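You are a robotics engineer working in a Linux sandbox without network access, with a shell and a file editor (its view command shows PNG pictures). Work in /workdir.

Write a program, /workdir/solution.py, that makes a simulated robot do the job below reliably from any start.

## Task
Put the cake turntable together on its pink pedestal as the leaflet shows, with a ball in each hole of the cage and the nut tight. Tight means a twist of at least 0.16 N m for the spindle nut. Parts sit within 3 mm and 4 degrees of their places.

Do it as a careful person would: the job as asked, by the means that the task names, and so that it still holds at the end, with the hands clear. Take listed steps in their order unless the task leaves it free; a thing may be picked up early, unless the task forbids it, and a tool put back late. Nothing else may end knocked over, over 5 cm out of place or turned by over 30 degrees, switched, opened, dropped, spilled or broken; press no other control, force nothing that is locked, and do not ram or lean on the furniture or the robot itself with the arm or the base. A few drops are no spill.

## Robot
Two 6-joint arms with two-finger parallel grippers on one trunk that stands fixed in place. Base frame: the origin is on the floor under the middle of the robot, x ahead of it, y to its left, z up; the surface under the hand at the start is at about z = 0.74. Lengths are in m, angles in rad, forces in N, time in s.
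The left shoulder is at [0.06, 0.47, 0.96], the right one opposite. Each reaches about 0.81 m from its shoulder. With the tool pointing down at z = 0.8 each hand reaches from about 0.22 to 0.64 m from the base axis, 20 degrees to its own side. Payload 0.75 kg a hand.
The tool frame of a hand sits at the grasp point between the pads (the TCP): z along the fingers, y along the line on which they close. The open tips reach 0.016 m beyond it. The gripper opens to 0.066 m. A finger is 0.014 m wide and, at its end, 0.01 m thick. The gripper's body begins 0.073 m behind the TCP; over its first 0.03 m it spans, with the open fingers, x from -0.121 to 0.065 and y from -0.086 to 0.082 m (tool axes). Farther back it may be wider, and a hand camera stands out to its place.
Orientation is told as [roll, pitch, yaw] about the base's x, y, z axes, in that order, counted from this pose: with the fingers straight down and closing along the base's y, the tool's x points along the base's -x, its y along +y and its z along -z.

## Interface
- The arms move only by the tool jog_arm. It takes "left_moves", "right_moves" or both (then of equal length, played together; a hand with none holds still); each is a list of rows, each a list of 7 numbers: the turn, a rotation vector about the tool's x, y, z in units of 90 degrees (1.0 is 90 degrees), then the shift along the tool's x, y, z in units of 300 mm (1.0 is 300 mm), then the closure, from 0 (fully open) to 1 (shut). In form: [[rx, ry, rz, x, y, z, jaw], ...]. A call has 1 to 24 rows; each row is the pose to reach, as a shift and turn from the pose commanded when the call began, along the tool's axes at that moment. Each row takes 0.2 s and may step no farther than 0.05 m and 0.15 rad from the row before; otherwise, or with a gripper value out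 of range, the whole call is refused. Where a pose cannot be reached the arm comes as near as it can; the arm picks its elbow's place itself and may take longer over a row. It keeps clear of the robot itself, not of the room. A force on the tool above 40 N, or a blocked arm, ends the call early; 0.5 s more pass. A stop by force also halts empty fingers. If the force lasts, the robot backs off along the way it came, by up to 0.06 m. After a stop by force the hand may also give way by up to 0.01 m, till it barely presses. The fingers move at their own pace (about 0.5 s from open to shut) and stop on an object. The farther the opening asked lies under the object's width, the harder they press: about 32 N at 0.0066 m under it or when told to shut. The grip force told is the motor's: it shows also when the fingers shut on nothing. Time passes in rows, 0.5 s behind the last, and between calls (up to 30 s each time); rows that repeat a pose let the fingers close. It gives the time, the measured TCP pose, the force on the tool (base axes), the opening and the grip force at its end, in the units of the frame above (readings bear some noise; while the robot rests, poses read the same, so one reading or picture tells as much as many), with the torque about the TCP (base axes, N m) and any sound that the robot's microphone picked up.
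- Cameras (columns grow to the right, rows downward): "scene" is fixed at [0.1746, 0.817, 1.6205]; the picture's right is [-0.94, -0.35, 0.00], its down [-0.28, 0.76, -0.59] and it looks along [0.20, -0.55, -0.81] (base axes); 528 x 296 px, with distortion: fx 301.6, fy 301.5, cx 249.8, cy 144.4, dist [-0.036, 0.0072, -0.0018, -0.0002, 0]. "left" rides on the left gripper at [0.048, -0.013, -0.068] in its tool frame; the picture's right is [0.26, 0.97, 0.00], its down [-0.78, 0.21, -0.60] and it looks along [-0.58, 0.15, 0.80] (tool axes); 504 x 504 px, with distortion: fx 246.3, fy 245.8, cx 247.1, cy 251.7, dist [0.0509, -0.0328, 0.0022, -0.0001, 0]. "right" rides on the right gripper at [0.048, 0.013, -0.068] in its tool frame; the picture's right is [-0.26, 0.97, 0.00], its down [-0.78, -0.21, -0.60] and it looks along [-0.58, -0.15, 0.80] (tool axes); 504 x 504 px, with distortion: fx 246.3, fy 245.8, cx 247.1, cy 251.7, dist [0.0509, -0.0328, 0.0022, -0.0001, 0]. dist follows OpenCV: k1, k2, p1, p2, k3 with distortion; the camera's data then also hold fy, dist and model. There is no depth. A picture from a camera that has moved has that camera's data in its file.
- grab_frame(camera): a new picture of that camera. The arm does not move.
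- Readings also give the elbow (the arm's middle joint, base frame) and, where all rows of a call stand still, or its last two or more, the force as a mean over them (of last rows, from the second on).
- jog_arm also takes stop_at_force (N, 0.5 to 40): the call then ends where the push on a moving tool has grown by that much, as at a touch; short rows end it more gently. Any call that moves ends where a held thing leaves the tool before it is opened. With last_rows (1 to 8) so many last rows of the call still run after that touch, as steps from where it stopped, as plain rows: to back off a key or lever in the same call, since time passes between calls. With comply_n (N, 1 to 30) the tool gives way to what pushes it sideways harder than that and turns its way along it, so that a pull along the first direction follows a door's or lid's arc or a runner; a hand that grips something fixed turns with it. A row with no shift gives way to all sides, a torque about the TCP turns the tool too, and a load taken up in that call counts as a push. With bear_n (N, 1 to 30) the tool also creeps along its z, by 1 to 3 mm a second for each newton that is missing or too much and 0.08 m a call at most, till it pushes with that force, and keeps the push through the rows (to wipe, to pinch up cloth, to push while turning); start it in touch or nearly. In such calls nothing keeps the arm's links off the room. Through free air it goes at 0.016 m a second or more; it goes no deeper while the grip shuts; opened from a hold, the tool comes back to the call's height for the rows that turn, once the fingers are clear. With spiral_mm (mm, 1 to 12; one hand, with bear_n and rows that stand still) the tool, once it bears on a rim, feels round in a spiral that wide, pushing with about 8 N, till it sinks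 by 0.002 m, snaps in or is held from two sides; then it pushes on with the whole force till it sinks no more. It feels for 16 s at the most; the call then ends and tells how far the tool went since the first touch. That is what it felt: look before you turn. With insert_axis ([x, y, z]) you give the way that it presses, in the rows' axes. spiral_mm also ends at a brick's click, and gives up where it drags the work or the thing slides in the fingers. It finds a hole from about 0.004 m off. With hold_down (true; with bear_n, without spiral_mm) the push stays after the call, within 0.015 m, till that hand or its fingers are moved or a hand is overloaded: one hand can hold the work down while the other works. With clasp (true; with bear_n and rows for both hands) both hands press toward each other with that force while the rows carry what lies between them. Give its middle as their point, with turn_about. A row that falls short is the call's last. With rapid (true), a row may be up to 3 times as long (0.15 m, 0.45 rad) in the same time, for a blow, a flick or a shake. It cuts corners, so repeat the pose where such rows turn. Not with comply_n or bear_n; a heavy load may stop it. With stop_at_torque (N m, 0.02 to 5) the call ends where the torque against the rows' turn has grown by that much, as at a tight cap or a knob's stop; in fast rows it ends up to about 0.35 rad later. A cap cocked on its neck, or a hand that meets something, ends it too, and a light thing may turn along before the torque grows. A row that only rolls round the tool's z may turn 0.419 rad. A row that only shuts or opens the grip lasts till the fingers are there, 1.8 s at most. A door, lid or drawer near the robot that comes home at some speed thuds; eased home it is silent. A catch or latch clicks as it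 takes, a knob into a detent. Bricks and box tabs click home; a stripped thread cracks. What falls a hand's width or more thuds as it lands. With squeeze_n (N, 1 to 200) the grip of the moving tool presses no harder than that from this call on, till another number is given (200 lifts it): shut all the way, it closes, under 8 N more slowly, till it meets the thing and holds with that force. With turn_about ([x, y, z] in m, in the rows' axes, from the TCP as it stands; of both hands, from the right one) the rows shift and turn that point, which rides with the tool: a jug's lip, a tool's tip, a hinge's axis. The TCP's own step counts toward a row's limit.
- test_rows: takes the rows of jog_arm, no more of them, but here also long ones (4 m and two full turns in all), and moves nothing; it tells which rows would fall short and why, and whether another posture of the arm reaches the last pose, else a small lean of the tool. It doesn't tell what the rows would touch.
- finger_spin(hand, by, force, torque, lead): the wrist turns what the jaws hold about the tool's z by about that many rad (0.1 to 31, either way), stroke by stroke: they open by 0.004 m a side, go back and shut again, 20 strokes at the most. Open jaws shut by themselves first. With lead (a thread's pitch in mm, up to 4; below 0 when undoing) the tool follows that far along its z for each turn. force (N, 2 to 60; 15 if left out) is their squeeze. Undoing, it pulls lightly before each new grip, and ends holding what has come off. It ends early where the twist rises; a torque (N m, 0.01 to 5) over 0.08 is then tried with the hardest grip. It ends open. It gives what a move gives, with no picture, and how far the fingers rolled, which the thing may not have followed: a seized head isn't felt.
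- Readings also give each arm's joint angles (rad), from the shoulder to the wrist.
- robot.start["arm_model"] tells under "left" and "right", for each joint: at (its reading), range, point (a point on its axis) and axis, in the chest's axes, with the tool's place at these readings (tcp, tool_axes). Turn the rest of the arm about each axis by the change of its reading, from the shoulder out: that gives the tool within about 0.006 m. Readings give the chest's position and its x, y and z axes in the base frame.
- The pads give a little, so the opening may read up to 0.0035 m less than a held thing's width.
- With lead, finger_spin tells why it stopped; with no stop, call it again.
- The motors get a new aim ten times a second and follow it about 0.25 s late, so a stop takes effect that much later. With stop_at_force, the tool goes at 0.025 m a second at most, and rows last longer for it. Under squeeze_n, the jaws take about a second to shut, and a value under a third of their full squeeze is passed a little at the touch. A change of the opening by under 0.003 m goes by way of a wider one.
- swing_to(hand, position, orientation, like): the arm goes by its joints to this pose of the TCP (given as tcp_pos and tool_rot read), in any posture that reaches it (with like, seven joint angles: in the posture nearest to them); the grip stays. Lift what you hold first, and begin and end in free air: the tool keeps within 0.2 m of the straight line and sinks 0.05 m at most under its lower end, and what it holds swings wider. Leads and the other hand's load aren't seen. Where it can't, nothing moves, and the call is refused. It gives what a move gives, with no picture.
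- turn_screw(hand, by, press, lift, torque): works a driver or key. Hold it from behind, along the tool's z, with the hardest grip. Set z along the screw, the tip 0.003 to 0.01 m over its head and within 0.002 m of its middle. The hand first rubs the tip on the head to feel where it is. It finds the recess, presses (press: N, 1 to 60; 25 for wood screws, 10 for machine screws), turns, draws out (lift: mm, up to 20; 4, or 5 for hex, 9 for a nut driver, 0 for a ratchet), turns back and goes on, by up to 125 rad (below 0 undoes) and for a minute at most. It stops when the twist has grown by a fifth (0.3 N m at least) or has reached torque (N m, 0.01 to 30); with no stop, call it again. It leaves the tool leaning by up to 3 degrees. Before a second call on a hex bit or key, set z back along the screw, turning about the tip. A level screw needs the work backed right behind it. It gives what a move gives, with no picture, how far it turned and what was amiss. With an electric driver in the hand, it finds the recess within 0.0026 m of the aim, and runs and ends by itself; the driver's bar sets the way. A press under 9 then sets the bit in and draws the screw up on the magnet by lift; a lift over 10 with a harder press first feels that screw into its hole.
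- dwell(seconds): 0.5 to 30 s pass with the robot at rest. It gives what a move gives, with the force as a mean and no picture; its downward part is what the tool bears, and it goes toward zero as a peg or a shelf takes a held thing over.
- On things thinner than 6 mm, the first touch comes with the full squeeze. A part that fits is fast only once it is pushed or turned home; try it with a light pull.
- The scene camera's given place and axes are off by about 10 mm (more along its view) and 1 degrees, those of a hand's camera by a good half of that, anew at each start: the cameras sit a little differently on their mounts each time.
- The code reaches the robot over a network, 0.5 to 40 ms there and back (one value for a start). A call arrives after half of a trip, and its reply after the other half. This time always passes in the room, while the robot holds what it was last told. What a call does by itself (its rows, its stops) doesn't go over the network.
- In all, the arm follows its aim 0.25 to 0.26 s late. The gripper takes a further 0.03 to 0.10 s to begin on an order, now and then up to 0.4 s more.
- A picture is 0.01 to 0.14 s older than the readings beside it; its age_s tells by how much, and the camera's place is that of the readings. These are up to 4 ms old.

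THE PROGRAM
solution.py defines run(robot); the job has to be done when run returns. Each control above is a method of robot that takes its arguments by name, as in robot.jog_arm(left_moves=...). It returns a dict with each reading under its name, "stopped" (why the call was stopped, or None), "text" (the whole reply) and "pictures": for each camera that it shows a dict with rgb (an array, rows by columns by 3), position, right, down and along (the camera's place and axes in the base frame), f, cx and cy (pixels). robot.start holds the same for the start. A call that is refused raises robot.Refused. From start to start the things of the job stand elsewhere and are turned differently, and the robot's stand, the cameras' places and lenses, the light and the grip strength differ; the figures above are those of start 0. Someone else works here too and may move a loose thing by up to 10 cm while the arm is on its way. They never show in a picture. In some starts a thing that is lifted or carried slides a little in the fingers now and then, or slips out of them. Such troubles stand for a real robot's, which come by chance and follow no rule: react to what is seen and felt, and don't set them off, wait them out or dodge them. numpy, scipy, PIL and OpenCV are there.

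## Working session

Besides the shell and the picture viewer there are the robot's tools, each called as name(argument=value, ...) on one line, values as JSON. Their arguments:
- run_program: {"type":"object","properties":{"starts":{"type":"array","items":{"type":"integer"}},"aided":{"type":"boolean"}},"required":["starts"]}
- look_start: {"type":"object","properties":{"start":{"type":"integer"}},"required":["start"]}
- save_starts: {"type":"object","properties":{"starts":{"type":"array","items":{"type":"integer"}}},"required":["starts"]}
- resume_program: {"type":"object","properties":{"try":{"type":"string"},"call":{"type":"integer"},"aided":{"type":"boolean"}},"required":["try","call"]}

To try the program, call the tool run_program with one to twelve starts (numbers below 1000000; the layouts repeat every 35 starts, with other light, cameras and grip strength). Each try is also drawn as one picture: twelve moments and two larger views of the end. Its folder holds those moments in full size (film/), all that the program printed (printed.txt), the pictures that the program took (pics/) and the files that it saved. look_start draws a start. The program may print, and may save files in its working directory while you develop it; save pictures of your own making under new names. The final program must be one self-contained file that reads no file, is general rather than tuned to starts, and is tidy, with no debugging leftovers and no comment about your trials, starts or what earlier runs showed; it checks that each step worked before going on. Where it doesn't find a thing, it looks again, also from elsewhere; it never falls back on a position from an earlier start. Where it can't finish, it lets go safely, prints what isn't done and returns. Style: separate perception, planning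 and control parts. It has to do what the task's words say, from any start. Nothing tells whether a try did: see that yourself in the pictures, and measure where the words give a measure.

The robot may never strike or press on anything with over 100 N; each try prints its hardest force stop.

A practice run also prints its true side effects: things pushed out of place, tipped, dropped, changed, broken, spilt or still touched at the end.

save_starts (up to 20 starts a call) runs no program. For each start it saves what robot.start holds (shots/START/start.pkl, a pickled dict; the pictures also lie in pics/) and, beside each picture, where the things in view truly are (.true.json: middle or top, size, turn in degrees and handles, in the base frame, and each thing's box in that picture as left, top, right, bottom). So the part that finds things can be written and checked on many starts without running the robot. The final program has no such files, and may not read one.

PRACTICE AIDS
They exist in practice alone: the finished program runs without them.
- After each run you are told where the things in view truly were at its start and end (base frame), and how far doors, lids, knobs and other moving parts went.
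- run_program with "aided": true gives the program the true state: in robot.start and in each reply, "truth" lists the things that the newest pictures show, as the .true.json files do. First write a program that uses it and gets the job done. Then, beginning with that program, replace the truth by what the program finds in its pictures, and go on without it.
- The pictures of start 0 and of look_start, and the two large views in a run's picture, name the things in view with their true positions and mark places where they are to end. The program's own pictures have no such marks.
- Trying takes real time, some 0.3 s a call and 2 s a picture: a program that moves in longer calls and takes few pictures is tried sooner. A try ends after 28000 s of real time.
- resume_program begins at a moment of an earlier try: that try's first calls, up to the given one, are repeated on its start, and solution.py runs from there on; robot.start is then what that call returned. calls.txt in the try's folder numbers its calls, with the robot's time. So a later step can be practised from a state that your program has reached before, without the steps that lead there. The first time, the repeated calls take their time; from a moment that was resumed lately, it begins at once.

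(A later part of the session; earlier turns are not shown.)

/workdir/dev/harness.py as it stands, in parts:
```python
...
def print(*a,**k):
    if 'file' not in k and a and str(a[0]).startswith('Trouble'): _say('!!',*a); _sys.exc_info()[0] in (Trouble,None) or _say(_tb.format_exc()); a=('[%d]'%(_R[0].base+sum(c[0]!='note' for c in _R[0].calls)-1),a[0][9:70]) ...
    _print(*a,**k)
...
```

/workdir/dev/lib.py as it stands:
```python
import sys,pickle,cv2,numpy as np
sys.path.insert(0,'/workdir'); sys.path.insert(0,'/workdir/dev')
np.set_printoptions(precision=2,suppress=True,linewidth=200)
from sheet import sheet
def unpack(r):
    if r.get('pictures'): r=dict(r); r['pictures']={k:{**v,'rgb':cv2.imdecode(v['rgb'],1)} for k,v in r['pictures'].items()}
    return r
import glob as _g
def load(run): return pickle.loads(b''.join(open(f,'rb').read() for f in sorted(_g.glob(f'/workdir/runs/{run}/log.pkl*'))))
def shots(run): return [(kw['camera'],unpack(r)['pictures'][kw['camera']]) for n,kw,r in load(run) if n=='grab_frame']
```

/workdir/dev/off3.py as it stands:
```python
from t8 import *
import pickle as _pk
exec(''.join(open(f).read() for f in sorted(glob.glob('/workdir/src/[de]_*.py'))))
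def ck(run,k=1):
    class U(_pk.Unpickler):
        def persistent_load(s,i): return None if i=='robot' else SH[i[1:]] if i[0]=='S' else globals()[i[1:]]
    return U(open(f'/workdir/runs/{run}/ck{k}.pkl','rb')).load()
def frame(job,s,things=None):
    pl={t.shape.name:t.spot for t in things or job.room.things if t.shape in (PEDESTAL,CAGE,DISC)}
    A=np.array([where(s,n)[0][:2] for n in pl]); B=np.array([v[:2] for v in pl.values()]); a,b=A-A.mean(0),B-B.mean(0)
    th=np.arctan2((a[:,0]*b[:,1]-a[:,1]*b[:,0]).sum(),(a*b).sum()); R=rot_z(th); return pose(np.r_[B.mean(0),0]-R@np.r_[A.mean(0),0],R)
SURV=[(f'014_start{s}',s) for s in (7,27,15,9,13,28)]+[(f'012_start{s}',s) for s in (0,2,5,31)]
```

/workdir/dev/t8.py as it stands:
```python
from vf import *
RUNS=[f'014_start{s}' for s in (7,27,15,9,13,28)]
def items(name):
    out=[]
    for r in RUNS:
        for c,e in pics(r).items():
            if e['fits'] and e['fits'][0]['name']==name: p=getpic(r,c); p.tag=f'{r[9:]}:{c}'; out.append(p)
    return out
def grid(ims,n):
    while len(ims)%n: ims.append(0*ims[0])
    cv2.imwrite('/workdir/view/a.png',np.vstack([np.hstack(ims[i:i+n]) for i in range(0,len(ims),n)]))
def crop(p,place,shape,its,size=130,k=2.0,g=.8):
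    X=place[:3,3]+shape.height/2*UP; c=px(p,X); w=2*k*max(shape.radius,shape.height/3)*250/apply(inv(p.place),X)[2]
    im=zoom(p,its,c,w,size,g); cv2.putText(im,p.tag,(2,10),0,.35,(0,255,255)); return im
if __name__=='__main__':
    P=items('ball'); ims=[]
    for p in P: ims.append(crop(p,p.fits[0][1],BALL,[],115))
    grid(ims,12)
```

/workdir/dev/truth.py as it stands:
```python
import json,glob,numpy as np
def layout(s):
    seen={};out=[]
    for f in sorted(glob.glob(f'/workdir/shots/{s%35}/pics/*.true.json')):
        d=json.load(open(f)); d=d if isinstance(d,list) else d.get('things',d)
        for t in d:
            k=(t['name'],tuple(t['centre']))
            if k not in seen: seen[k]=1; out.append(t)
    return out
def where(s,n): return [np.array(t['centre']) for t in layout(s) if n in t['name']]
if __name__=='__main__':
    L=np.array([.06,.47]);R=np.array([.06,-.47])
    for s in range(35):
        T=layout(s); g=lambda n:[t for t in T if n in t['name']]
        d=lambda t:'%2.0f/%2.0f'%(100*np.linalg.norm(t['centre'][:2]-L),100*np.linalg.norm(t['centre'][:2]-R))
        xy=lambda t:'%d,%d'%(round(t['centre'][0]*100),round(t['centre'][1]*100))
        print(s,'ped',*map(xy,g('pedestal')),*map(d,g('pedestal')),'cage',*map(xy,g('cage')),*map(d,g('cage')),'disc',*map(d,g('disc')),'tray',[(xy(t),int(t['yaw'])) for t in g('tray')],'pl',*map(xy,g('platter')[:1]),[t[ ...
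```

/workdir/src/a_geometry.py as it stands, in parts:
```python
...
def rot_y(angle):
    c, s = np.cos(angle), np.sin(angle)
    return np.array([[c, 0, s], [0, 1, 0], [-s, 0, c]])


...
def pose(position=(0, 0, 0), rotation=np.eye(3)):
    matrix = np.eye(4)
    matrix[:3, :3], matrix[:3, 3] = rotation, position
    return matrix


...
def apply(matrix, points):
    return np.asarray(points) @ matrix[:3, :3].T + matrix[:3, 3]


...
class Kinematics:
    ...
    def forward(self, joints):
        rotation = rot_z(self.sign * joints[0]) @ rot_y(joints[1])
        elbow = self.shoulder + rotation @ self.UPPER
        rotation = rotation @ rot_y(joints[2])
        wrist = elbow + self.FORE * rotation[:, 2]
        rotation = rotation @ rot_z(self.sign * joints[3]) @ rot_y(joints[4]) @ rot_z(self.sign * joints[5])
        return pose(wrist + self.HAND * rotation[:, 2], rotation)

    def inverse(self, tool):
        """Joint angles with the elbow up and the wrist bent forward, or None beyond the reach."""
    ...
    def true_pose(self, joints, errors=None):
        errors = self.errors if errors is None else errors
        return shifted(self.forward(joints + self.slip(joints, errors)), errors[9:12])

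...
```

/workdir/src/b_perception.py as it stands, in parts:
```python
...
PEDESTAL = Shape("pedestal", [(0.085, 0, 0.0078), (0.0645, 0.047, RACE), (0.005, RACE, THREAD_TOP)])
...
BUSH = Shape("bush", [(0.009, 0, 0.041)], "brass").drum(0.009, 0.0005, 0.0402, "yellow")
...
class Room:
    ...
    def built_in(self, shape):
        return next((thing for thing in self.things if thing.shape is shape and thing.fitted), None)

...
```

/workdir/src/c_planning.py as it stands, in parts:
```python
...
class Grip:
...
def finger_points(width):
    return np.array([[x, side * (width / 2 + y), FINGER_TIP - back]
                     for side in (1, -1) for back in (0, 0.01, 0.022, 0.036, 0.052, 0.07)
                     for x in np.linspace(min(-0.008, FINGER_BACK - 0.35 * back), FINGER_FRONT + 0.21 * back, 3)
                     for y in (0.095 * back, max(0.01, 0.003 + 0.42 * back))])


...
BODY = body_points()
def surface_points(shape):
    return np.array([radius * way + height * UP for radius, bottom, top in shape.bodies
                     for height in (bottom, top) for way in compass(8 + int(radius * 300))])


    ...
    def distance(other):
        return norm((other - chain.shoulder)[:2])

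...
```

run_program(starts=[210,211,212,213,214,215,216,217,218,219,220,221])

```text
start 210: the program ran to its end; ended at 1062 s after 637 calls; force stops 0; side effects: none; picture: runs/035_start210/film.png
truly, at the start (base frame, m): turntable pedestal middle [0.339, 0.259, 0.794], turned 121.0 degrees; brass bush middle [0.279, 0.496, 0.761], turned -35.0 degrees; ball cage middle [0.38, 0.01, 0.753], turned -90.0 degrees; steel ball middle [0.403, -0.073, 0.753], turned -52.0 degrees; steel ball middle [0.54, 0.161, 0.749], turned -116.0 degrees; steel ball middle [0.445, 0.112, 0.749], turned 119.0 degrees; steel ball middle [0.425, -0.061, 0.753], turned -113.0 degrees; steel ball middle [0.57, -0.13, 0.753], turned -156.0 degrees; steel ball middle [0.386, -0.168, 0.753], turned -80.0 degrees; bearing disc middle [0.54, 0.01, 0.754], turned -90.0 degrees; turntable platter middle [0.505, 0.565, 0.789], turned -90.0 degrees; spindle nut middle [0.338, 0.494, 0.75], turned -76.0 degrees; bearing tray middle [0.46, -0.045, 0.746], turned -90.0 degrees; turntable leaflet middle [0.742, 0.26, 0.873], turned -90.0 degrees
truly, at the end (base frame, m): turntable pedestal middle [0.34, 0.258, 0.794], turned 121.0 degrees; ball cage middle [0.34, 0.259, 0.804], turned -71.0 degrees; turntable platter middle [0.342, 0.258, 0.839], turned -152.0 degrees; platter tray middle [0.457, 0.566, 0.772], turned -90.0 degrees
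[332] the nut is not where it was. ok 14

start 211: the program ran to its end; ended at 998 s after 605 calls; force stops 0; side effects: none; picture: runs/035_start211/film.png
truly, at the start (base frame, m): turntable pedestal middle [0.395, 0.276, 0.794], turned 76.0 degrees; brass bush middle [0.537, 0.221, 0.761], turned 44.0 degrees; ball cage middle [0.4, 0.007, 0.753], turned 93.0 degrees; steel ball middle [0.475, 0.136, 0.749], turned 46.0 degrees; steel ball middle [0.274, 0.131, 0.749], turned 54.0 degrees; steel ball middle [0.367, -0.084, 0.753], turned 73.0 degrees; steel ball middle [0.312, -0.247, 0.749], turned -1.0 degrees; steel ball middle [0.574, 0.144, 0.749], turned -110.0 degrees; bearing disc middle [0.563, -0.014, 0.754], turned 6.0 degrees; turntable platter middle [0.49, 0.561, 0.789], turned -90.0 degrees; spindle nut middle [0.305, 0.444, 0.75], turned 151.0 degrees; bearing tray middle [0.46, -0.045, 0.746], turned -90.0 degrees; platter tray middle [0.445, 0.56, 0.772], turned -90.0 degrees
truly, at the end (base frame, m): turntable pedestal middle [0.396, 0.275, 0.794], turned 76.0 degrees; ball cage middle [0.396, 0.276, 0.804], turned 124.0 degrees; turntable platter middle [0.397, 0.274, 0.839], turned -131.0 degrees; platter tray middle [0.442, 0.562, 0.772], turned -89.0 degrees
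ok 14

start 212: the program ran to its end; ended at 997 s after 619 calls; force stops 0; side effects: none; picture: runs/035_start212/film.png
truly, at the start (base frame, m): turntable pedestal middle [0.463, 0.338, 0.794], turned -103.0 degrees; brass bush middle [0.285, 0.387, 0.761], turned -7.0 degrees; ball cage middle [0.38, 0.06, 0.753], turned -90.0 degrees; steel ball middle [0.423, -0.177, 0.749], turned -124.0 degrees; steel ball middle [0.491, 0.185, 0.749], turned 6.0 degrees; steel ball middle [0.262, 0.062, 0.749], turned -57.0 degrees; steel ball middle [0.302, -0.178, 0.749], turned 4.0 degrees; steel ball middle [0.462, -0.198, 0.749], turned -99.0 degrees; steel ball middle [0.426, 0.201, 0.749], turned 5.0 degrees; bearing disc middle [0.54, 0.06, 0.754], turned -90.0 degrees; turntable platter middle [0.417, 0.724, 0.763], turned -107.0 degrees; spindle nut middle [0.318, 0.203, 0.746], turned 29.0 degrees; bearing tray middle [0.46, 0.005, 0.746], turned -90.0 degrees; turntable leaflet middle [0.742, 0.31, 0.873], turned -90.0 degrees; platter tray middle [0.455, 0.626, 0.772], turned -89.0 degrees
truly, at the end (base frame, m): turntable pedestal middle [0.464, 0.337, 0.794], turned -103.0 degrees; ball cage middle [0.464, 0.337, 0.804], turned -64.0 degrees; turntable platter middle [0.465, 0.338, 0.839], turned -129.0 degrees; platter tray middle [0.455, 0.626, 0.772], turned -89.0 degrees
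ok 14

start 213: the program ran to its end; ended at 1073 s after 623 calls; force stops 0; side effects: none; picture: runs/035_start213/film.png
truly, at the start (base frame, m): turntable pedestal middle [0.498, 0.299, 0.794], turned 38.0 degrees; brass bush middle [0.347, 0.577, 0.765], turned 57.0 degrees; ball cage middle [0.43, 0.06, 0.753], turned -90.0 degrees; steel ball middle [0.37, -0.052, 0.753], turned 165.0 degrees; steel ball middle [0.315, -0.009, 0.749], turned 59.0 degrees; steel ball middle [0.49, -0.097, 0.753], turned 126.0 degrees; steel ball middle [0.414, -0.174, 0.749], turned -170.0 degrees; steel ball middle [0.312, 0.047, 0.749], turned -60.0 degrees; steel ball middle [0.601, -0.119, 0.753], turned 104.0 degrees; bearing disc middle [0.59, 0.06, 0.754], turned -90.0 degrees; turntable platter middle [0.54, 0.631, 0.789], turned -94.0 degrees; bearing tray middle [0.51, 0.005, 0.746], turned -90.0 degrees
truly, at the end (base frame, m): turntable pedestal middle [0.498, 0.298, 0.794], turned 38.0 degrees; turntable platter middle [0.5, 0.298, 0.839], turned -135.0 degrees; platter tray middle [0.492, 0.635, 0.772], turned -94.0 degrees
ok 14

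start 214: the program ran to its end; ended at 1159 s after 669 calls; force stops 1, the hardest at 40 N; side effects: none; picture: runs/035_start214/film.png
truly, at the start (base frame, m): turntable pedestal middle [0.346, 0.298, 0.794], turned 158.0 degrees; brass bush middle [0.51, 0.305, 0.761], turned -46.0 degrees; ball cage middle [0.359, 0.006, 0.753], turned -16.0 degrees; steel ball middle [0.498, -0.233, 0.749], turned -92.0 degrees; steel ball middle [0.276, -0.125, 0.749], turned 179.0 degrees; steel ball middle [0.319, -0.142, 0.753], turned 78.0 degrees; steel ball middle [0.383, 0.154, 0.749], turned 108.0 degrees; steel ball middle [0.537, -0.235, 0.749], turned -90.0 degrees; steel ball middle [0.352, -0.248, 0.749], turned -50.0 degrees; bearing disc middle [0.538, -0.022, 0.754], turned -170.0 degrees; turntable platter middle [0.498, 0.573, 0.789], turned -90.0 degrees; spindle nut middle [0.599, 0.287, 0.746], turned 160.0 degrees; bearing tray middle [0.46, -0.045, 0.746], turned -90.0 degrees; platter tray middle [0.453, 0.572, 0.772], turned -90.0 degrees; turntable leaflet middle [0.748, 0.294, 0.873], turned -90.0 degrees
truly, at the end (base frame, m): turntable pedestal middle [0.348, 0.297, 0.794], turned 158.0 degrees; turntable platter middle [0.349, 0.297, 0.839], turned -147.0 degrees; platter tray middle [0.453, 0.573, 0.772], turned -90.0 degrees
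[120] the right arm stopped short (stopped in row 1 (right hand): t ok 14

start 215: the program ran to its end; ended at 1116 s after 653 calls; force stops 0; side effects: none; picture: runs/035_start215/film.png
truly, at the start (base frame, m): turntable pedestal middle [0.514, 0.181, 0.794], turned -129.0 degrees; brass bush middle [0.344, 0.315, 0.761], turned 25.0 degrees; ball cage middle [0.38, -0.09, 0.753], turned -90.0 degrees; steel ball middle [0.436, -0.217, 0.753], turned 74.0 degrees; steel ball middle [0.339, 0.094, 0.749], turned -161.0 degrees; steel ball middle [0.28, -0.104, 0.749], turned 68.0 degrees; steel ball middle [0.295, 0.101, 0.749], turned -84.0 degrees; steel ball middle [0.386, -0.34, 0.749], turned 25.0 degrees; steel ball middle [0.278, -0.238, 0.749], turned -76.0 degrees; bearing disc middle [0.54, -0.09, 0.754], turned -90.0 degrees; turntable platter middle [0.505, 0.465, 0.789], turned -90.0 degrees; spindle nut middle [0.354, 0.54, 0.75], turned 124.0 degrees; bearing tray middle [0.46, -0.145, 0.746], turned -90.0 degrees; platter tray middle [0.46, 0.465, 0.772], turned -90.0 degrees
truly, at the end (base frame, m): turntable platter middle [0.518, 0.179, 0.839], turned -114.0 degrees; platter tray middle [0.454, 0.469, 0.772], turned -90.0 degrees; bearing tray middle [0.46, -0.145, 0.746], turned -90.0 degrees
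[329] the disc is not where it was. ok 14

start 216: the program ran to its end; ended at 1081 s after 630 calls; force stops 0; side effects: none; picture: runs/035_start216/film.png
truly, at the start (base frame, m): turntable pedestal middle [0.472, 0.157, 0.794], turned -6.0 degrees; brass bush middle [0.34, 0.356, 0.765], turned -68.0 degrees; ball cage middle [0.426, -0.128, 0.753], turned 83.0 degrees; steel ball middle [0.51, -0.013, 0.749], turned -22.0 degrees; steel ball middle [0.391, -0.32, 0.753], turned 97.0 degrees; steel ball middle [0.594, 0.124, 0.749], turned -146.0 degrees; steel ball middle [0.468, -0.385, 0.749], turned 68.0 degrees; steel ball middle [0.306, -0.014, 0.749], turned 119.0 degrees; steel ball middle [0.429, 0.031, 0.749], turned -41.0 degrees; bearing disc middle [0.59, -0.14, 0.754], turned -90.0 degrees; turntable platter middle [0.536, 0.428, 0.789], turned -88.0 degrees; spindle nut middle [0.387, 0.391, 0.75], turned 161.0 degrees; bearing tray middle [0.51, -0.195, 0.746], turned -90.0 degrees
truly, at the end (base frame, m): turntable pedestal middle [0.472, 0.157, 0.794], turned -6.0 degrees; ball cage middle [0.471, 0.157, 0.804], turned 1.0 degrees; turntable platter middle [0.472, 0.156, 0.839], turned -116.0 degrees; platter tray middle [0.488, 0.429, 0.772], turned -88.0 degrees; bearing tray middle [0.51, -0.195, 0.746], turned -90.0 degrees
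ok 14

start 217: the program ran to its end; ended at 1401 s after 676 calls; force stops 0; side effects: none; picture: runs/035_start217/film.png
truly, at the start (base frame, m): turntable pedestal middle [0.446, 0.099, 0.794], turned 173.0 degrees; brass bush middle [0.593, 0.147, 0.761], turned -79.0 degrees; ball cage middle [0.43, -0.14, 0.753], turned -90.0 degrees; steel ball middle [0.513, -0.285, 0.753], turned 42.0 degrees; steel ball middle [0.374, -0.381, 0.749], turned -136.0 degrees; steel ball middle [0.304, -0.173, 0.749], turned -154.0 degrees; steel ball middle [0.316, -0.073, 0.749], turned 37.0 degrees; steel ball middle [0.619, 0.083, 0.749], turned 36.0 degrees; steel ball middle [0.586, 0.0, 0.749], turned -83.0 degrees; bearing disc middle [0.59, -0.14, 0.754], turned -90.0 degrees; turntable platter middle [0.411, 0.505, 0.763], turned 164.0 degrees; spindle nut middle [0.314, 0.39, 0.746], turned 47.0 degrees; bearing tray middle [0.51, -0.195, 0.746], turned -90.0 degrees
truly, at the end (base frame, m): turntable pedestal middle [0.446, 0.098, 0.794], turned 173.0 degrees; ball cage middle [0.446, 0.098, 0.804], turned -162.0 degrees; bearing disc middle [0.447, 0.099, 0.824], turned -90.0 degrees; turntable platter middle [0.415, 0.347, 0.763], turned 146.0 degrees; spindle nut middle [0.446, 0.098, 0.85], turned -154.0 degrees; platter tray middle [0.505, 0.421, 0.772], turned -92.0 degrees; bearing tray middle [0.51, -0.195, 0.746], turned -90.0 degrees
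[441] the nut is not where it was. [467] no nut can be found. [515] no nut can be found. [536] no nut can be found. [585] no nut can be found. [606] no nut can be found. [654] no nut can be found. [675] no nut can be found. FAILED 12 starting the nut

start 218: the program ran to its end; ended at 1167 s after 672 calls; force stops 0; side effects: none; picture: runs/035_start218/film.png
truly, at the start (base frame, m): turntable pedestal middle [0.367, 0.169, 0.794], turned 81.0 degrees; brass bush middle [0.551, 0.24, 0.761], turned 107.0 degrees; ball cage middle [0.315, -0.087, 0.753], turned 149.0 degrees; steel ball middle [0.431, -0.326, 0.749], turned 45.0 degrees; steel ball middle [0.29, -0.216, 0.753], turned 45.0 degrees; steel ball middle [0.559, 0.097, 0.749], turned 5.0 degrees; steel ball middle [0.46, -0.2, 0.753], turned -50.0 degrees; steel ball middle [0.367, -0.215, 0.753], turned -145.0 degrees; steel ball middle [0.541, -0.265, 0.753], turned -144.0 degrees; bearing disc middle [0.49, -0.09, 0.754], turned -90.0 degrees; turntable platter middle [0.455, 0.465, 0.789], turned -90.0 degrees; spindle nut middle [0.277, 0.532, 0.75], turned 145.0 degrees; bearing tray middle [0.41, -0.145, 0.746], turned -90.0 degrees
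truly, at the end (base frame, m): turntable platter middle [0.368, 0.166, 0.839], turned -113.0 degrees; platter tray middle [0.408, 0.469, 0.772], turned -90.0 degrees; bearing tray middle [0.413, -0.144, 0.746], turned -91.0 degrees
ok 14

start 219: the program ran to its end; ended at 332 s after 141 calls; force stops 0; side effects: none; picture: runs/035_start219/film.png
truly, at the start (base frame, m): turntable pedestal middle [0.469, 0.273, 0.794], turned 86.0 degrees; brass bush middle [0.421, 0.397, 0.761], turned -81.0 degrees; ball cage middle [0.43, 0.01, 0.753], turned -90.0 degrees; steel ball middle [0.424, -0.121, 0.753], turned 117.0 degrees; steel ball middle [0.568, -0.239, 0.749], turned 165.0 degrees; steel ball middle [0.531, -0.239, 0.749], turned 0.0 degrees; steel ball middle [0.422, 0.127, 0.749], turned 9.0 degrees; steel ball middle [0.66, 0.159, 0.749], turned 54.0 degrees; steel ball middle [0.339, 0.146, 0.749], turned 101.0 degrees; bearing disc middle [0.59, 0.01, 0.754], turned -90.0 degrees; turntable platter middle [0.533, 0.572, 0.789], turned -90.0 degrees; spindle nut middle [0.377, 0.49, 0.75], turned -15.0 degrees; bearing tray middle [0.51, -0.045, 0.746], turned -90.0 degrees; platter tray middle [0.488, 0.572, 0.772], turned -90.0 degrees
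truly, at the end (base frame, m): turntable pedestal middle [0.528, 0.258, 0.794], turned 88.0 degrees; brass bush middle [0.417, 0.37, 0.749], turned -14.0 degrees; ball cage middle [0.43, 0.01, 0.753], turned -90.0 degrees; steel ball middle [0.424, -0.121, 0.753], turned 117.0 degrees; steel ball middle [0.568, -0.239, 0.749], turned 165.0 degrees; steel ball middle [0.531, -0.239, 0.749], turned 0.0 degrees; steel ball middle [0.422, 0.127, 0.749], turned 9.0 degrees; steel ball middle [0.339, 0.146, 0.749], turned 101.0 degrees; bearing disc middle [0.59, 0.01, 0.754], turned -90.0 degrees; turntable platter middle [0.533, 0.572, 0.789], turned -90.0 degrees; spindle nut middle [0.377, 0.49, 0.75], turned -15.0 degrees; platter tray middle [0.488, 0.572, 0.772], turned -90.0 degrees
[50] the left arm stopped short (stopped in row 8 (left hand): the [71] the pedestal is not where it was. [91] the fingers met something beside the bush. [101] the fingers met something beside the bush. [111] the fingers met something beside the bush. [121] the fingers met something beside the bush. [131] the fingers met something beside the bush. [138] the fingers met something beside the bush. FAILED 2 the bush

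start 220: the program ran to its end; ended at 1831 s after 915 calls; force stops 1, the hardest at 40 N; side effects: none; picture: runs/035_start220/film.png
truly, at the start (base frame, m): turntable pedestal middle [0.436, 0.123, 0.794], turned 173.0 degrees; brass bush middle [0.572, 0.195, 0.761], turned 22.0 degrees; ball cage middle [0.38, -0.09, 0.753], turned -90.0 degrees; steel ball middle [0.281, 0.092, 0.749], turned -176.0 degrees; steel ball middle [0.334, -0.339, 0.749], turned 127.0 degrees; steel ball middle [0.479, -0.256, 0.753], turned 66.0 degrees; steel ball middle [0.523, -0.193, 0.753], turned 150.0 degrees; steel ball middle [0.267, -0.034, 0.749], turned -153.0 degrees; bearing disc middle [0.54, -0.09, 0.754], turned -90.0 degrees; turntable platter middle [0.502, 0.466, 0.789], turned -89.0 degrees; spindle nut middle [0.363, 0.252, 0.746], turned -44.0 degrees; bearing tray middle [0.46, -0.145, 0.746], turned -90.0 degrees
truly, at the end (base frame, m): turntable pedestal middle [0.437, 0.12, 0.794], turned 173.0 degrees; brass bush middle [0.437, 0.12, 0.816], turned -6.0 degrees; ball cage middle [0.437, 0.119, 0.804], turned -99.0 degrees; steel ball middle [0.4, 0.149, 0.804], turned -125.0 degrees; steel ball middle [0.444, 0.166, 0.804], turned 110.0 degrees; bearing disc middle [0.437, 0.119, 0.824], turned -46.0 degrees; turntable platter middle [0.524, 0.426, 0.789], turned -95.0 degrees; spindle nut middle [0.437, 0.12, 0.844], turned -47.0 degrees; platter tray middle [0.476, 0.43, 0.772], turned -92.0 degrees; bearing tray middle [0.46, -0.145, 0.746], turned -90.0 degrees
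[654] the platter does not go over the hub. [679] the left arm stopped short (stopped in row 4 (left hand): the [733] the platter does not go over the hub. [785] the platter does not go over the hub. [807] the fingers did not close on the platter. [812] the platter is not where it was. [860] the platter does not go over the hub. [905] the platter does not go over the hub. FAILED 14 the platter

start 221: the program ran to its end; ended at 1105 s after 654 calls; force stops 0; side effects: none; picture: runs/035_start221/film.png
truly, at the start (base frame, m): turntable pedestal middle [0.432, 0.251, 0.794], turned 158.0 degrees; brass bush middle [0.473, 0.39, 0.761], turned -164.0 degrees; ball cage middle [0.38, 0.01, 0.753], turned -90.0 degrees; steel ball middle [0.328, -0.248, 0.749], turned 40.0 degrees; steel ball middle [0.264, 0.276, 0.749], turned 124.0 degrees; steel ball middle [0.514, -0.098, 0.753], turned -56.0 degrees; steel ball middle [0.546, -0.133, 0.753], turned -71.0 degrees; steel ball middle [0.611, -0.099, 0.753], turned -177.0 degrees; steel ball middle [0.475, 0.112, 0.749], turned 178.0 degrees; bearing disc middle [0.54, 0.01, 0.754], turned -90.0 degrees; turntable platter middle [0.491, 0.596, 0.789], turned -90.0 degrees; spindle nut middle [0.336, 0.412, 0.746], turned -147.0 degrees; bearing tray middle [0.46, -0.045, 0.746], turned -90.0 degrees
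truly, at the end (base frame, m): turntable pedestal middle [0.433, 0.25, 0.794], turned 158.0 degrees; ball cage middle [0.433, 0.25, 0.804], turned -71.0 degrees; turntable platter middle [0.433, 0.251, 0.839], turned -123.0 degrees; platter tray middle [0.444, 0.597, 0.772], turned -90.0 degrees
[302] the disc is not where it was. [341] the left arm stopped short (stopped in row 9 (left hand): the ok 14
```

```bash
cd /workdir; export OMP_NUM_THREADS=1 OPENBLAS_NUM_THREADS=1; awk '$1>=402 && $1<=441' runs/035_start217/dev.txt | grep -v " roll " | cut -c1-170; echo; awk '$1>=44 && $1<=92' runs/035_start219/dev.txt | cut -c1-190
```

```text
402   l move [447.2, 102.7, 863.3] lean 0.00 miss [1.3, -0.9, 4.0] w 26.9 
403   l move [447.2, 102.7, 882.1] lean 0.00 miss [-0.8, 0.6, -1.7] w 26.9 
404   fit nut [445.9, 103.1, 861.7] moved [-0.1, -0.1, -0.0] tilt [-18.2, 69.5] 0.714 25
404   held nut [-0.3, 0.3, 18.1] [-77.8, -3.3, -997.0] at [445.9, 103.1, 861.7] [-18.2, 69.5]
404   fit turntable [445.4, 103.3, 740.8] moved [-1.2, -0.0, -0.2] tilt [11.7, 0.3] 0.952 100
405   l move [448.1, 102.7, 872.9] lean 0.00 miss [0.1, -1.1, 2.5] w 26.9 
406   l move [448.1, 102.7, 869.9] lean 0.00 miss [-0.2, -0.3, 0.1] w 26.9 
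407   l move [448.1, 102.7, 863.1] lean 0.00 miss [0.9, -0.6, 3.7] w 26.9 
408   l move [448.1, 102.7, 881.9] lean 0.00 miss [-0.9, 1.1, -3.3] w 26.9 
409   fit nut [446.8, 104.4, 860.8] moved [0.1, 0.0, 0.3] tilt [-9.5, 52.9] 0.714 25
409   held nut [-0.3, 0.2, 17.9] [-69.3, -1.3, -997.6] at [446.8, 104.4, 860.8] [-9.5, 52.9]
409   fit turntable [445.6, 103.6, 741.1] moved [-1.0, 0.2, 0.3] tilt [11.2, -0.3] 0.915 97
410   l move [447.1, 103.9, 872.9] lean 0.00 miss [-0.1, 0.1, -2.9] w 26.9 
411   l move [447.1, 103.9, 869.9] lean 0.00 miss [0.3, -0.4, -1.0] w 26.9 
412   l move [447.1, 103.9, 863.1] lean 0.00 miss [-1.0, -0.4, 0.3] w 26.9 
413   nudge [-0.0, -0.0, -5.0] [445.9, 103.5, 862.9]
437   nudge [0.0, 0.0, 4.0] [447.0, 103.2, 860.3]
438   fit nut [445.0, 103.5, 843.3] moved [-1.3, 0.5, 1.5] tilt [-8.1, 24.5] 0.571 20
438   held nut [-1.6, 0.2, 16.4] [-10.3, -17.9, -999.8] at [445.0, 103.5, 843.3] [-8.1, 24.5]
438   fit turntable [445.2, 103.0, 740.8] moved [-1.4, -0.5, -0.2] tilt [14.3, 7.6] 0.935 87
439   l jaw 0.044 w 43.7 0.0 
440   l move [447.1, 103.9, 907.1] lean 0.00 miss [-1.0, 0.9, -0.1] w 43.7 
441   fit turntable [445.8, 102.7, 740.8] moved [-0.7, -1.0, -0.0] tilt [13.5, 6.8] 0.959 117
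441   fit nut [445.8, 103.4, 843.1] moved [-1.3, 0.0, -2.2] tilt [-3.8, -13.4] 0.438 21
441 !! Trouble: the nut is not where it was.

44   fit bush [420.9, 392.7, 740.3] moved [-0.4, -0.0, 0.2] tilt [-3.1, -4.6] 0.94 47
45   l move [423.8, 392.0, 788.9] lean 0.00 miss [-0.2, 0.8, 1.1] w 40.1 
46   l move [423.8, 392.0, 777.5] lean 0.00 miss [-0.1, 1.3, -0.6] w 40.1 
47   l jaw 0 w 16.7 33.4 
48   l move [423.8, 392.0, 817.5] lean 0.00 miss [0.9, -0.5, 0.1] w 16.7 
49   r move [320.0, -500.0, 970.0] lean 0.00 miss [-2.1, 0.5, 1.1] w 66.2 
50 !! Trouble: the left arm stopped short (stopped in row 8 (left hand): the held thing left the tool; the commanded pose is now the measured one).
51   l jaw 0.044 w 44.0 0.0 
53   l move [418.8, 418.4, 947.3] lean 0.18 miss [-0.2, 0.7, 1.0] w 44.0 
55   l move [423.3, 388.3, 950.0] lean 0.00 miss [-1.1, -0.2, -1.0] w 44.0 
57   l move [406.3, 363.1, 947.3] lean 0.18 miss [0.7, 0.6, 0.7] w 44.0 
61   l move [417.1, 373.7, 821.8] lean 0.70 miss [-2.3, -1.2, -0.7] w 40.0 
62   fit bush [410.4, 345.9, 748.5] moved [1.2, 1.7, -0.5] tilt [244.0, 969.8] 1.0 50
63   l move [417.9, 375.5, 791.3] lean 0.70 miss [-1.6, -0.1, -1.6] w 40.0 
64   fit bush [410.0, 345.0, 748.9] moved [-0.4, -0.9, 0.3] tilt [242.9, 970.1] 0.86 43
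65   l move [417.5, 374.7, 769.0] lean 0.70 miss [1.8, 0.3, -0.3] w 40.0 
66   l move [417.5, 374.7, 757.6] lean 0.70 miss [0.5, -0.4, 0.3] w 40.0 
67   l jaw 0 w 16.5 33.0 
68   l move [417.5, 374.7, 797.6] lean 0.70 miss [-3.2, -1.1, 0.2] w 16.5 
70   l move [475.8, 270.8, 909.6] lean 0.87 miss [-0.3, 0.2, 0.9] w 16.5 
71   fit bush [467.9, 266.8, 879.5] moved [-0.5, -0.0, -0.1] tilt [29.7, 8.6] 0.818 18
71   held bush [-17.4, 0.2, 26.9] [746.2, -4.1, -665.7] at [467.9, 266.8, 879.5] [29.7, 8.6]
71   fit turntable [467.3, 265.1, 740.0] moved [-0.8, -1.3, -0.1] tilt [0.2, 0.2] 0.033 2
71 !! Trouble: the pedestal is not where it was.
73   l move [417.5, 374.7, 797.6] lean 0.70 miss [1.0, 0.2, -1.4] w 16.5 
74   l move [417.5, 374.7, 757.6] lean 0.70 miss [0.8, 0.8, 0.2] w 16.5 
75   l jaw 0.04 w 39.7 0.0 
76   l move [417.5, 374.7, 797.6] lean 0.70 miss [-0.9, -0.3, -0.1] w 39.7 
77   l move [470.9, 296.7, 947.3] lean 0.18 miss [0.6, 0.3, -0.4] w 39.7 
79   l move [468.1, 266.4, 950.0] lean 0.00 miss [-1.1, 0.8, -0.1] w 39.7 
81   l move [445.6, 246.0, 947.3] lean 0.18 miss [0.0, 0.4, 0.9] w 39.7 
83   l move [412.5, 354.8, 821.0] lean 0.84 miss [1.5, -2.3, 0.3] w 39.7 
84   fit bush [409.5, 344.7, 748.3] moved [-0.6, -0.3, -0.6] tilt [249.7, 968.3] 0.94 47
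85   l move [412.0, 354.4, 790.4] lean 0.84 miss [1.2, -0.9, 0.4] w 39.7 
86   fit bush [409.5, 344.8, 748.5] moved [0.0, 0.1, 0.2] tilt [251.0, 968.0] 0.88 44
87   l move [412.0, 354.5, 767.9] lean 0.84 miss [0.4, -1.2, -1.0] w 39.7 
88   l move [412.0, 354.5, 756.6] lean 0.84 miss [0.4, -2.2, 4.1] w 39.7 
89   l move [412.0, 354.5, 772.6] lean 0.84 miss [-2.3, 1.7, -2.9] w 39.7 
90   l move [412.0, 354.5, 762.6] lean 0.84 miss [-0.8, -0.3, 1.1] w 39.7 
91   l move [412.0, 354.5, 756.6] lean 0.84 miss [1.1, -1.9, 4.4] w 39.7 
91 !! Trouble: the fingers met something beside the bush.
92   l move [412.0, 354.5, 796.6] lean 0.84 miss [-1.5, 0.1, 0.7] w 39.7 
```

View /workdir/runs/035_start219/film.png

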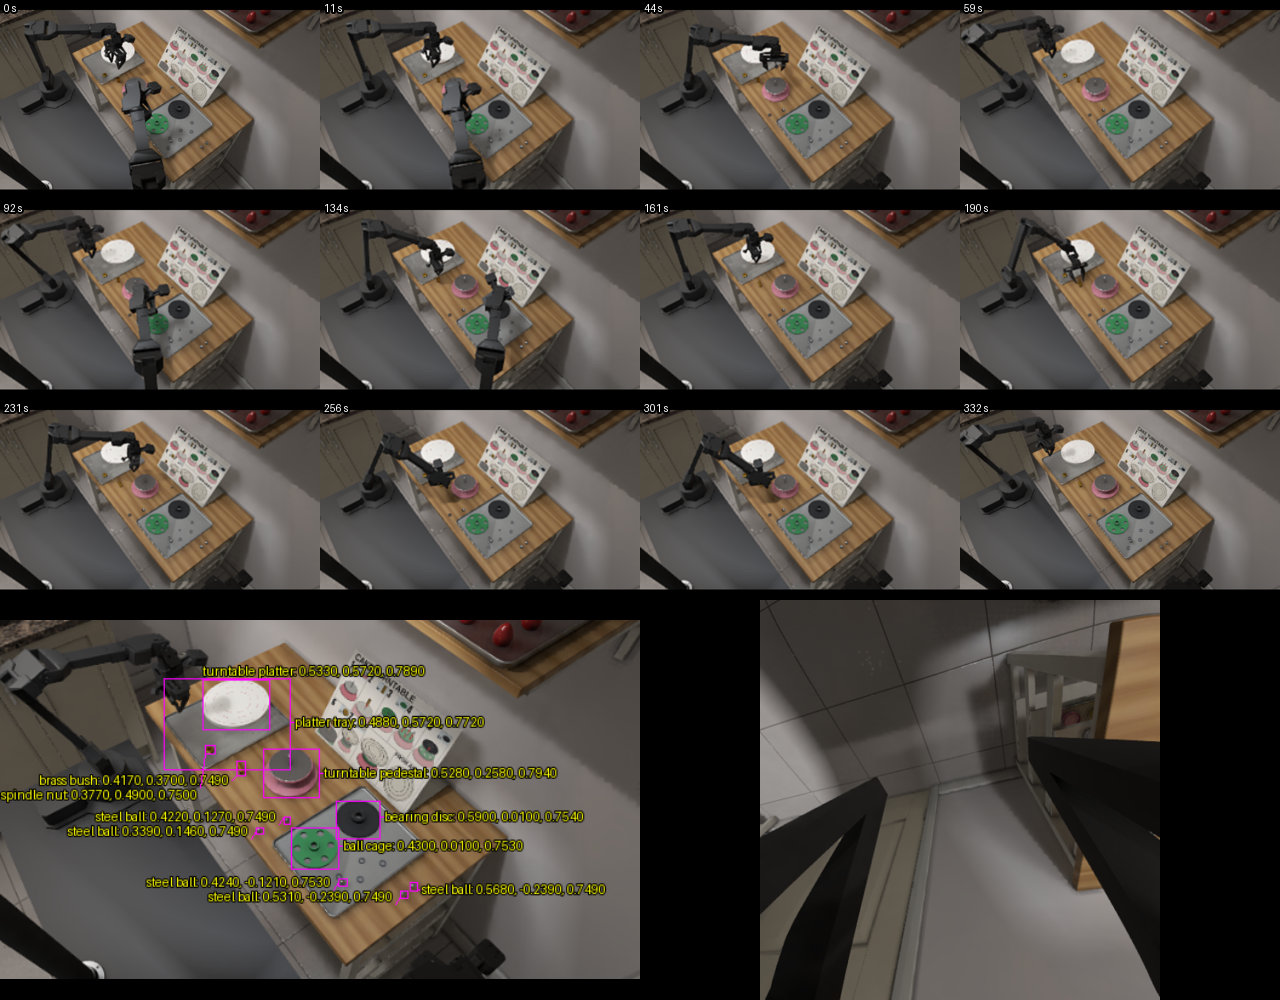

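```bash
cd /workdir; export OMP_NUM_THREADS=1 OPENBLAS_NUM_THREADS=1; sed -n '50,72p' runs/035_start219/calls.txt | tr '\n' ';'; cd dev; python3 - <<'E'
from off2 import *
L=[c for c in load('035_start219') if c[0]!='note']
for n in range(57,71):
    r=L[n][2]
    if 'left_tcp_pos' in r: print(n,L[n][0],np.round(r['left_joint angles'],2),r['left_tcp_pos'],r['left_wrist_force'],r.get('stopped'),r.get('sound'))
E
SZ=400 NC=4 python3 vf.py 035_start219:58 035_start219:62 035_start219:64 035_start219:71 035_start219:80 035_start219:86 035_start217:438:250 035_start217:441:200
```

```text
50 150.2 s jog_arm;51 151.7 s jog_arm;52 152.4 s swing_to;53 157.2 s jog_arm;54 157.2 s grab_frame;55 161.2 s jog_arm;56 161.2 s grab_frame;57 165.2 s jog_arm;58 165.2 s grab_frame;59 179.7 s jog_arm;60 185.1 s jog_arm;61 186.0 s jog_arm;62 186.1 s grab_frame;63 187.9 s jog_arm;64 187.9 s grab_frame;65 189.9 s jog_arm;66 191.6 s jog_arm;67 193.1 s jog_arm;68 194.8 s jog_arm;69 200.3 s jog_arm;70 204.2 s jog_arm;71 204.2 s grab_frame;72 209.7 s jog_arm;57 jog_arm [ 0.43  0.03  0.    1.94 -0.29  1.1   1.48] [0.412, 0.3642, 0.9511] [8.9, -3.9, -0.8] None None
59 jog_arm [ 0.16  0.16  0.    1.8   0.21  1.32 -0.6 ] [0.4092, 0.3737, 0.9407] [-10.9, 1.1, -2.4] None None
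60 jog_arm [-0.05  0.42  0.    1.98  0.64  1.09 -2.34] [0.4037, 0.3809, 0.8262] [2.2, 0.0, 4.3] None None
61 jog_arm [-0.05  0.46  0.    1.98  0.66  1.06 -2.37] [0.4024, 0.3796, 0.809] [-2.0, -0.2, 3.9] None None
63 jog_arm [-0.05  0.54  0.    1.98  0.69  0.99 -2.44] [0.403, 0.3822, 0.7784] [-0.2, 0.7, 5.1] None None
65 jog_arm [-0.05  0.6   0.    1.96  0.71  0.96 -2.47] [0.405, 0.3808, 0.7574] [-6.4, 0.7, 7.1] None None
66 jog_arm [-0.05  0.64  0.    1.96  0.73  0.94 -2.5 ] [0.4035, 0.3805, 0.7467] [-7.8, -2.0, 5.4] None None
67 jog_arm [-0.05  0.64  0.    1.96  0.73  0.94 -2.5 ] [0.4039, 0.3802, 0.7467] [-2.5, 0.7, 2.6] None None
68 jog_arm [-0.05  0.52  0.    1.98  0.68  1.02 -2.41] [0.4013, 0.3802, 0.786] [6.8, -0.7, -8.9] None None
69 jog_arm [ 0.1   0.52  0.    1.54  0.55  1.54 -0.69] [0.4374, 0.3249, 0.8951] [-12.4, 1.1, 1.6] None None
70 jog_arm [0.25 0.85 0.   0.98 0.5  1.92 0.8 ] [0.4702, 0.272, 0.8942] [-9.0, 3.4, 1.0] None None
```

View /workdir/view/a.png

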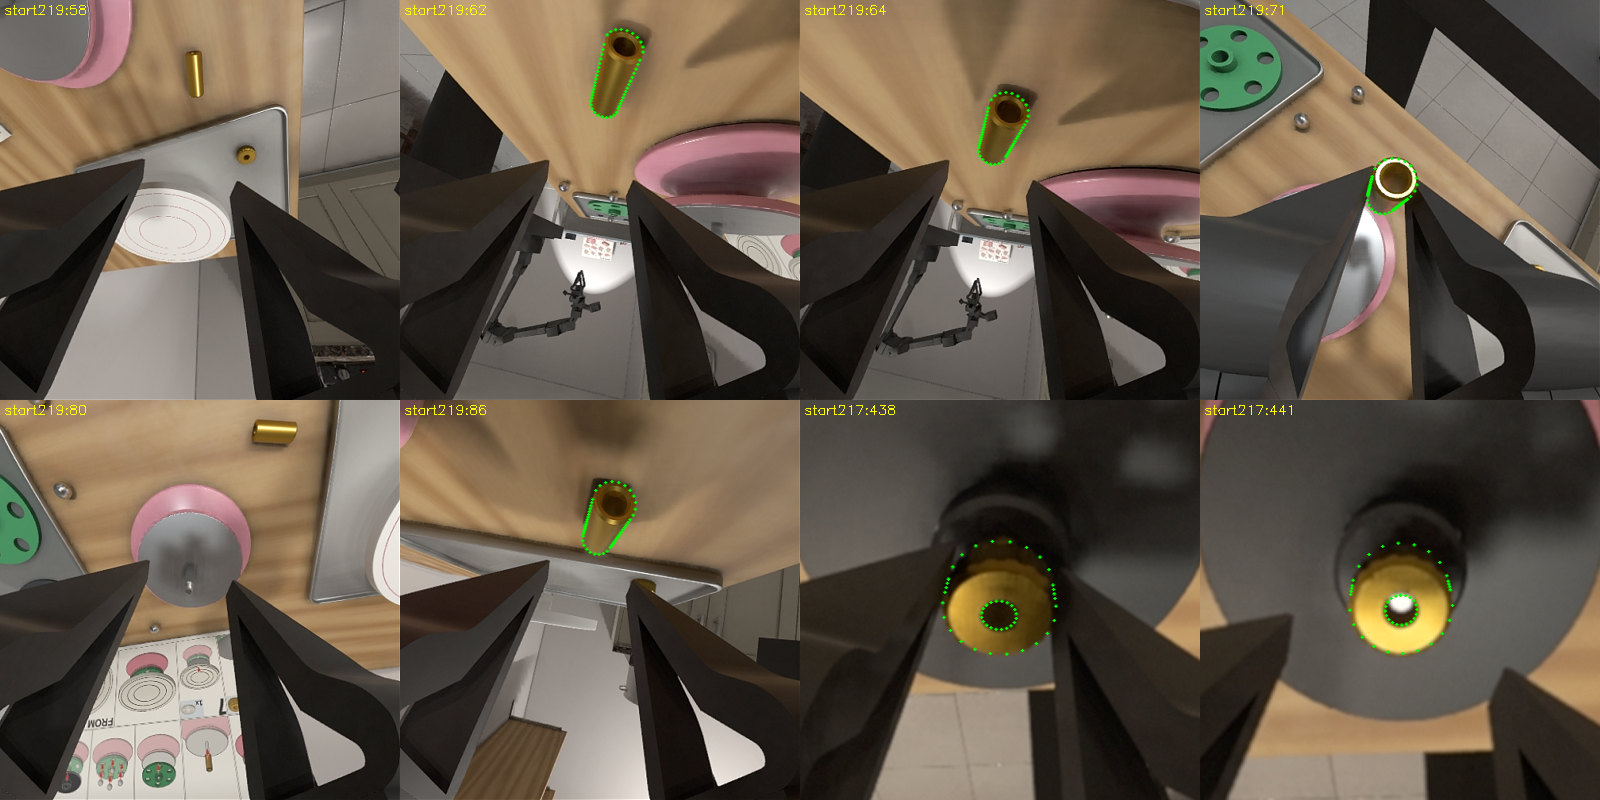

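```bash
cd /workdir; export OMP_NUM_THREADS=1 OPENBLAS_NUM_THREADS=1; cd dev; cat > t56.py <<'E'
from off3 import *
j=ck('035_start219',2); room=j.room; ch=j.hands.left.chain; ped=room.built_in(PEDESTAL)
L=[c for c in load('035_start219') if c[0]!='note']
held=pose([-.0174,.0002,.0269],rot_y(np.arctan2(.7462,-.6657)))
for n in (59,60,61,63,65,66,68,69,70):
    prev=next(L[k][2] for k in range(n-1,0,-1) if 'left_joint angles' in L[k][2]); T0=ch.forward(np.delete(prev['left_joint angles'],2)); R=[]
    for row in L[n][1]['left_moves']:
        T=T0@pose(np.array(row[3:6])*.3,Rotation.from_rotvec(np.array(row[:3])*np.pi/2).as_matrix()); T=ch.true_pose(ch.inverse(T))
        R.append([ped.distance(apply(T,p)).min() for p in (BODY,finger_points(.03),apply(held,surface_points(BUSH)))])
    print(n,(np.min(R,0)*1e3).round())
E
python3 t56.py; cd ..; for f in runs/02[679]_*/dev.txt runs/03*/dev.txt; do a=$(grep -B3 "STEP 1[23] tightening" $f | grep "fit nut" | awk '{print $(NF-1)}'); b=$(grep -B3 "STEP 1[34] the platter" $f | grep "fit nut" | awk '{print $(NF-1)}'); echo -n "$a/$b "; done; echo; for s in bush cage disc; do echo -n "$s: "; for f in runs/02[679]_*/dev.txt runs/03*/dev.txt; do grep -B2 "STEP" $f | grep "fit $s" | awk '{print $(NF-1)}'; done | sort -n | head -8 | tr '\n' ' '; echo; done
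```

```text
59 [159. 113. 112.]
60 [119.  44.  40.]
61 [108.  34.  32.]
63 [89. 28. 28.]
65 [72. 15.  8.]
66 [62.  7.  6.]
68 [69. 13.  9.]
69 [99. 29. 28.]
70 [98. 47. 31.]
/ / 0.708/0.643 / 0.708/0.607 0.688/0.714 0.708/0.679 / 0.792/0.75 0.521/0.536 / 0.646/0.643 0.667/0.643 0.688/0.679 0.521/0.679 0.583/0.714 / 0.688/0.607 0.521/0.795 0.708/0.714 0.667/0.821 0.708/0.643 0.583/0.821 0.625/0.571 0.625/0.8 / 0.688/0.571 / / 0.708/0.679 0.646/0.643 0.708/0.714 0.646/0.893 0.604/0.85 0.688/0.893 0.604/0.75 / 0.708/0.571 0.458/0.75 0.688/0.571 / / / / 0.562/0.643 0.625/0.893 0.479/0.75 / / 0.688/ 0.688/0.786 0.646/0.75 0.688/0.857 0.688/0.643 0.625/0.786 0.708/0.714 0.667/0.679 / 0.667/0.821 / 0.667/0.643 0.729/0.75 
bush: 0.676 0.688 0.697 0.697 0.697 0.7 0.71 0.727 
cage: 0.879 0.888 0.902 0.912 0.915 0.925 0.928 0.933 
disc: 0.824 0.843 0.855 0.897 0.907 0.91 0.928 0.929 
```

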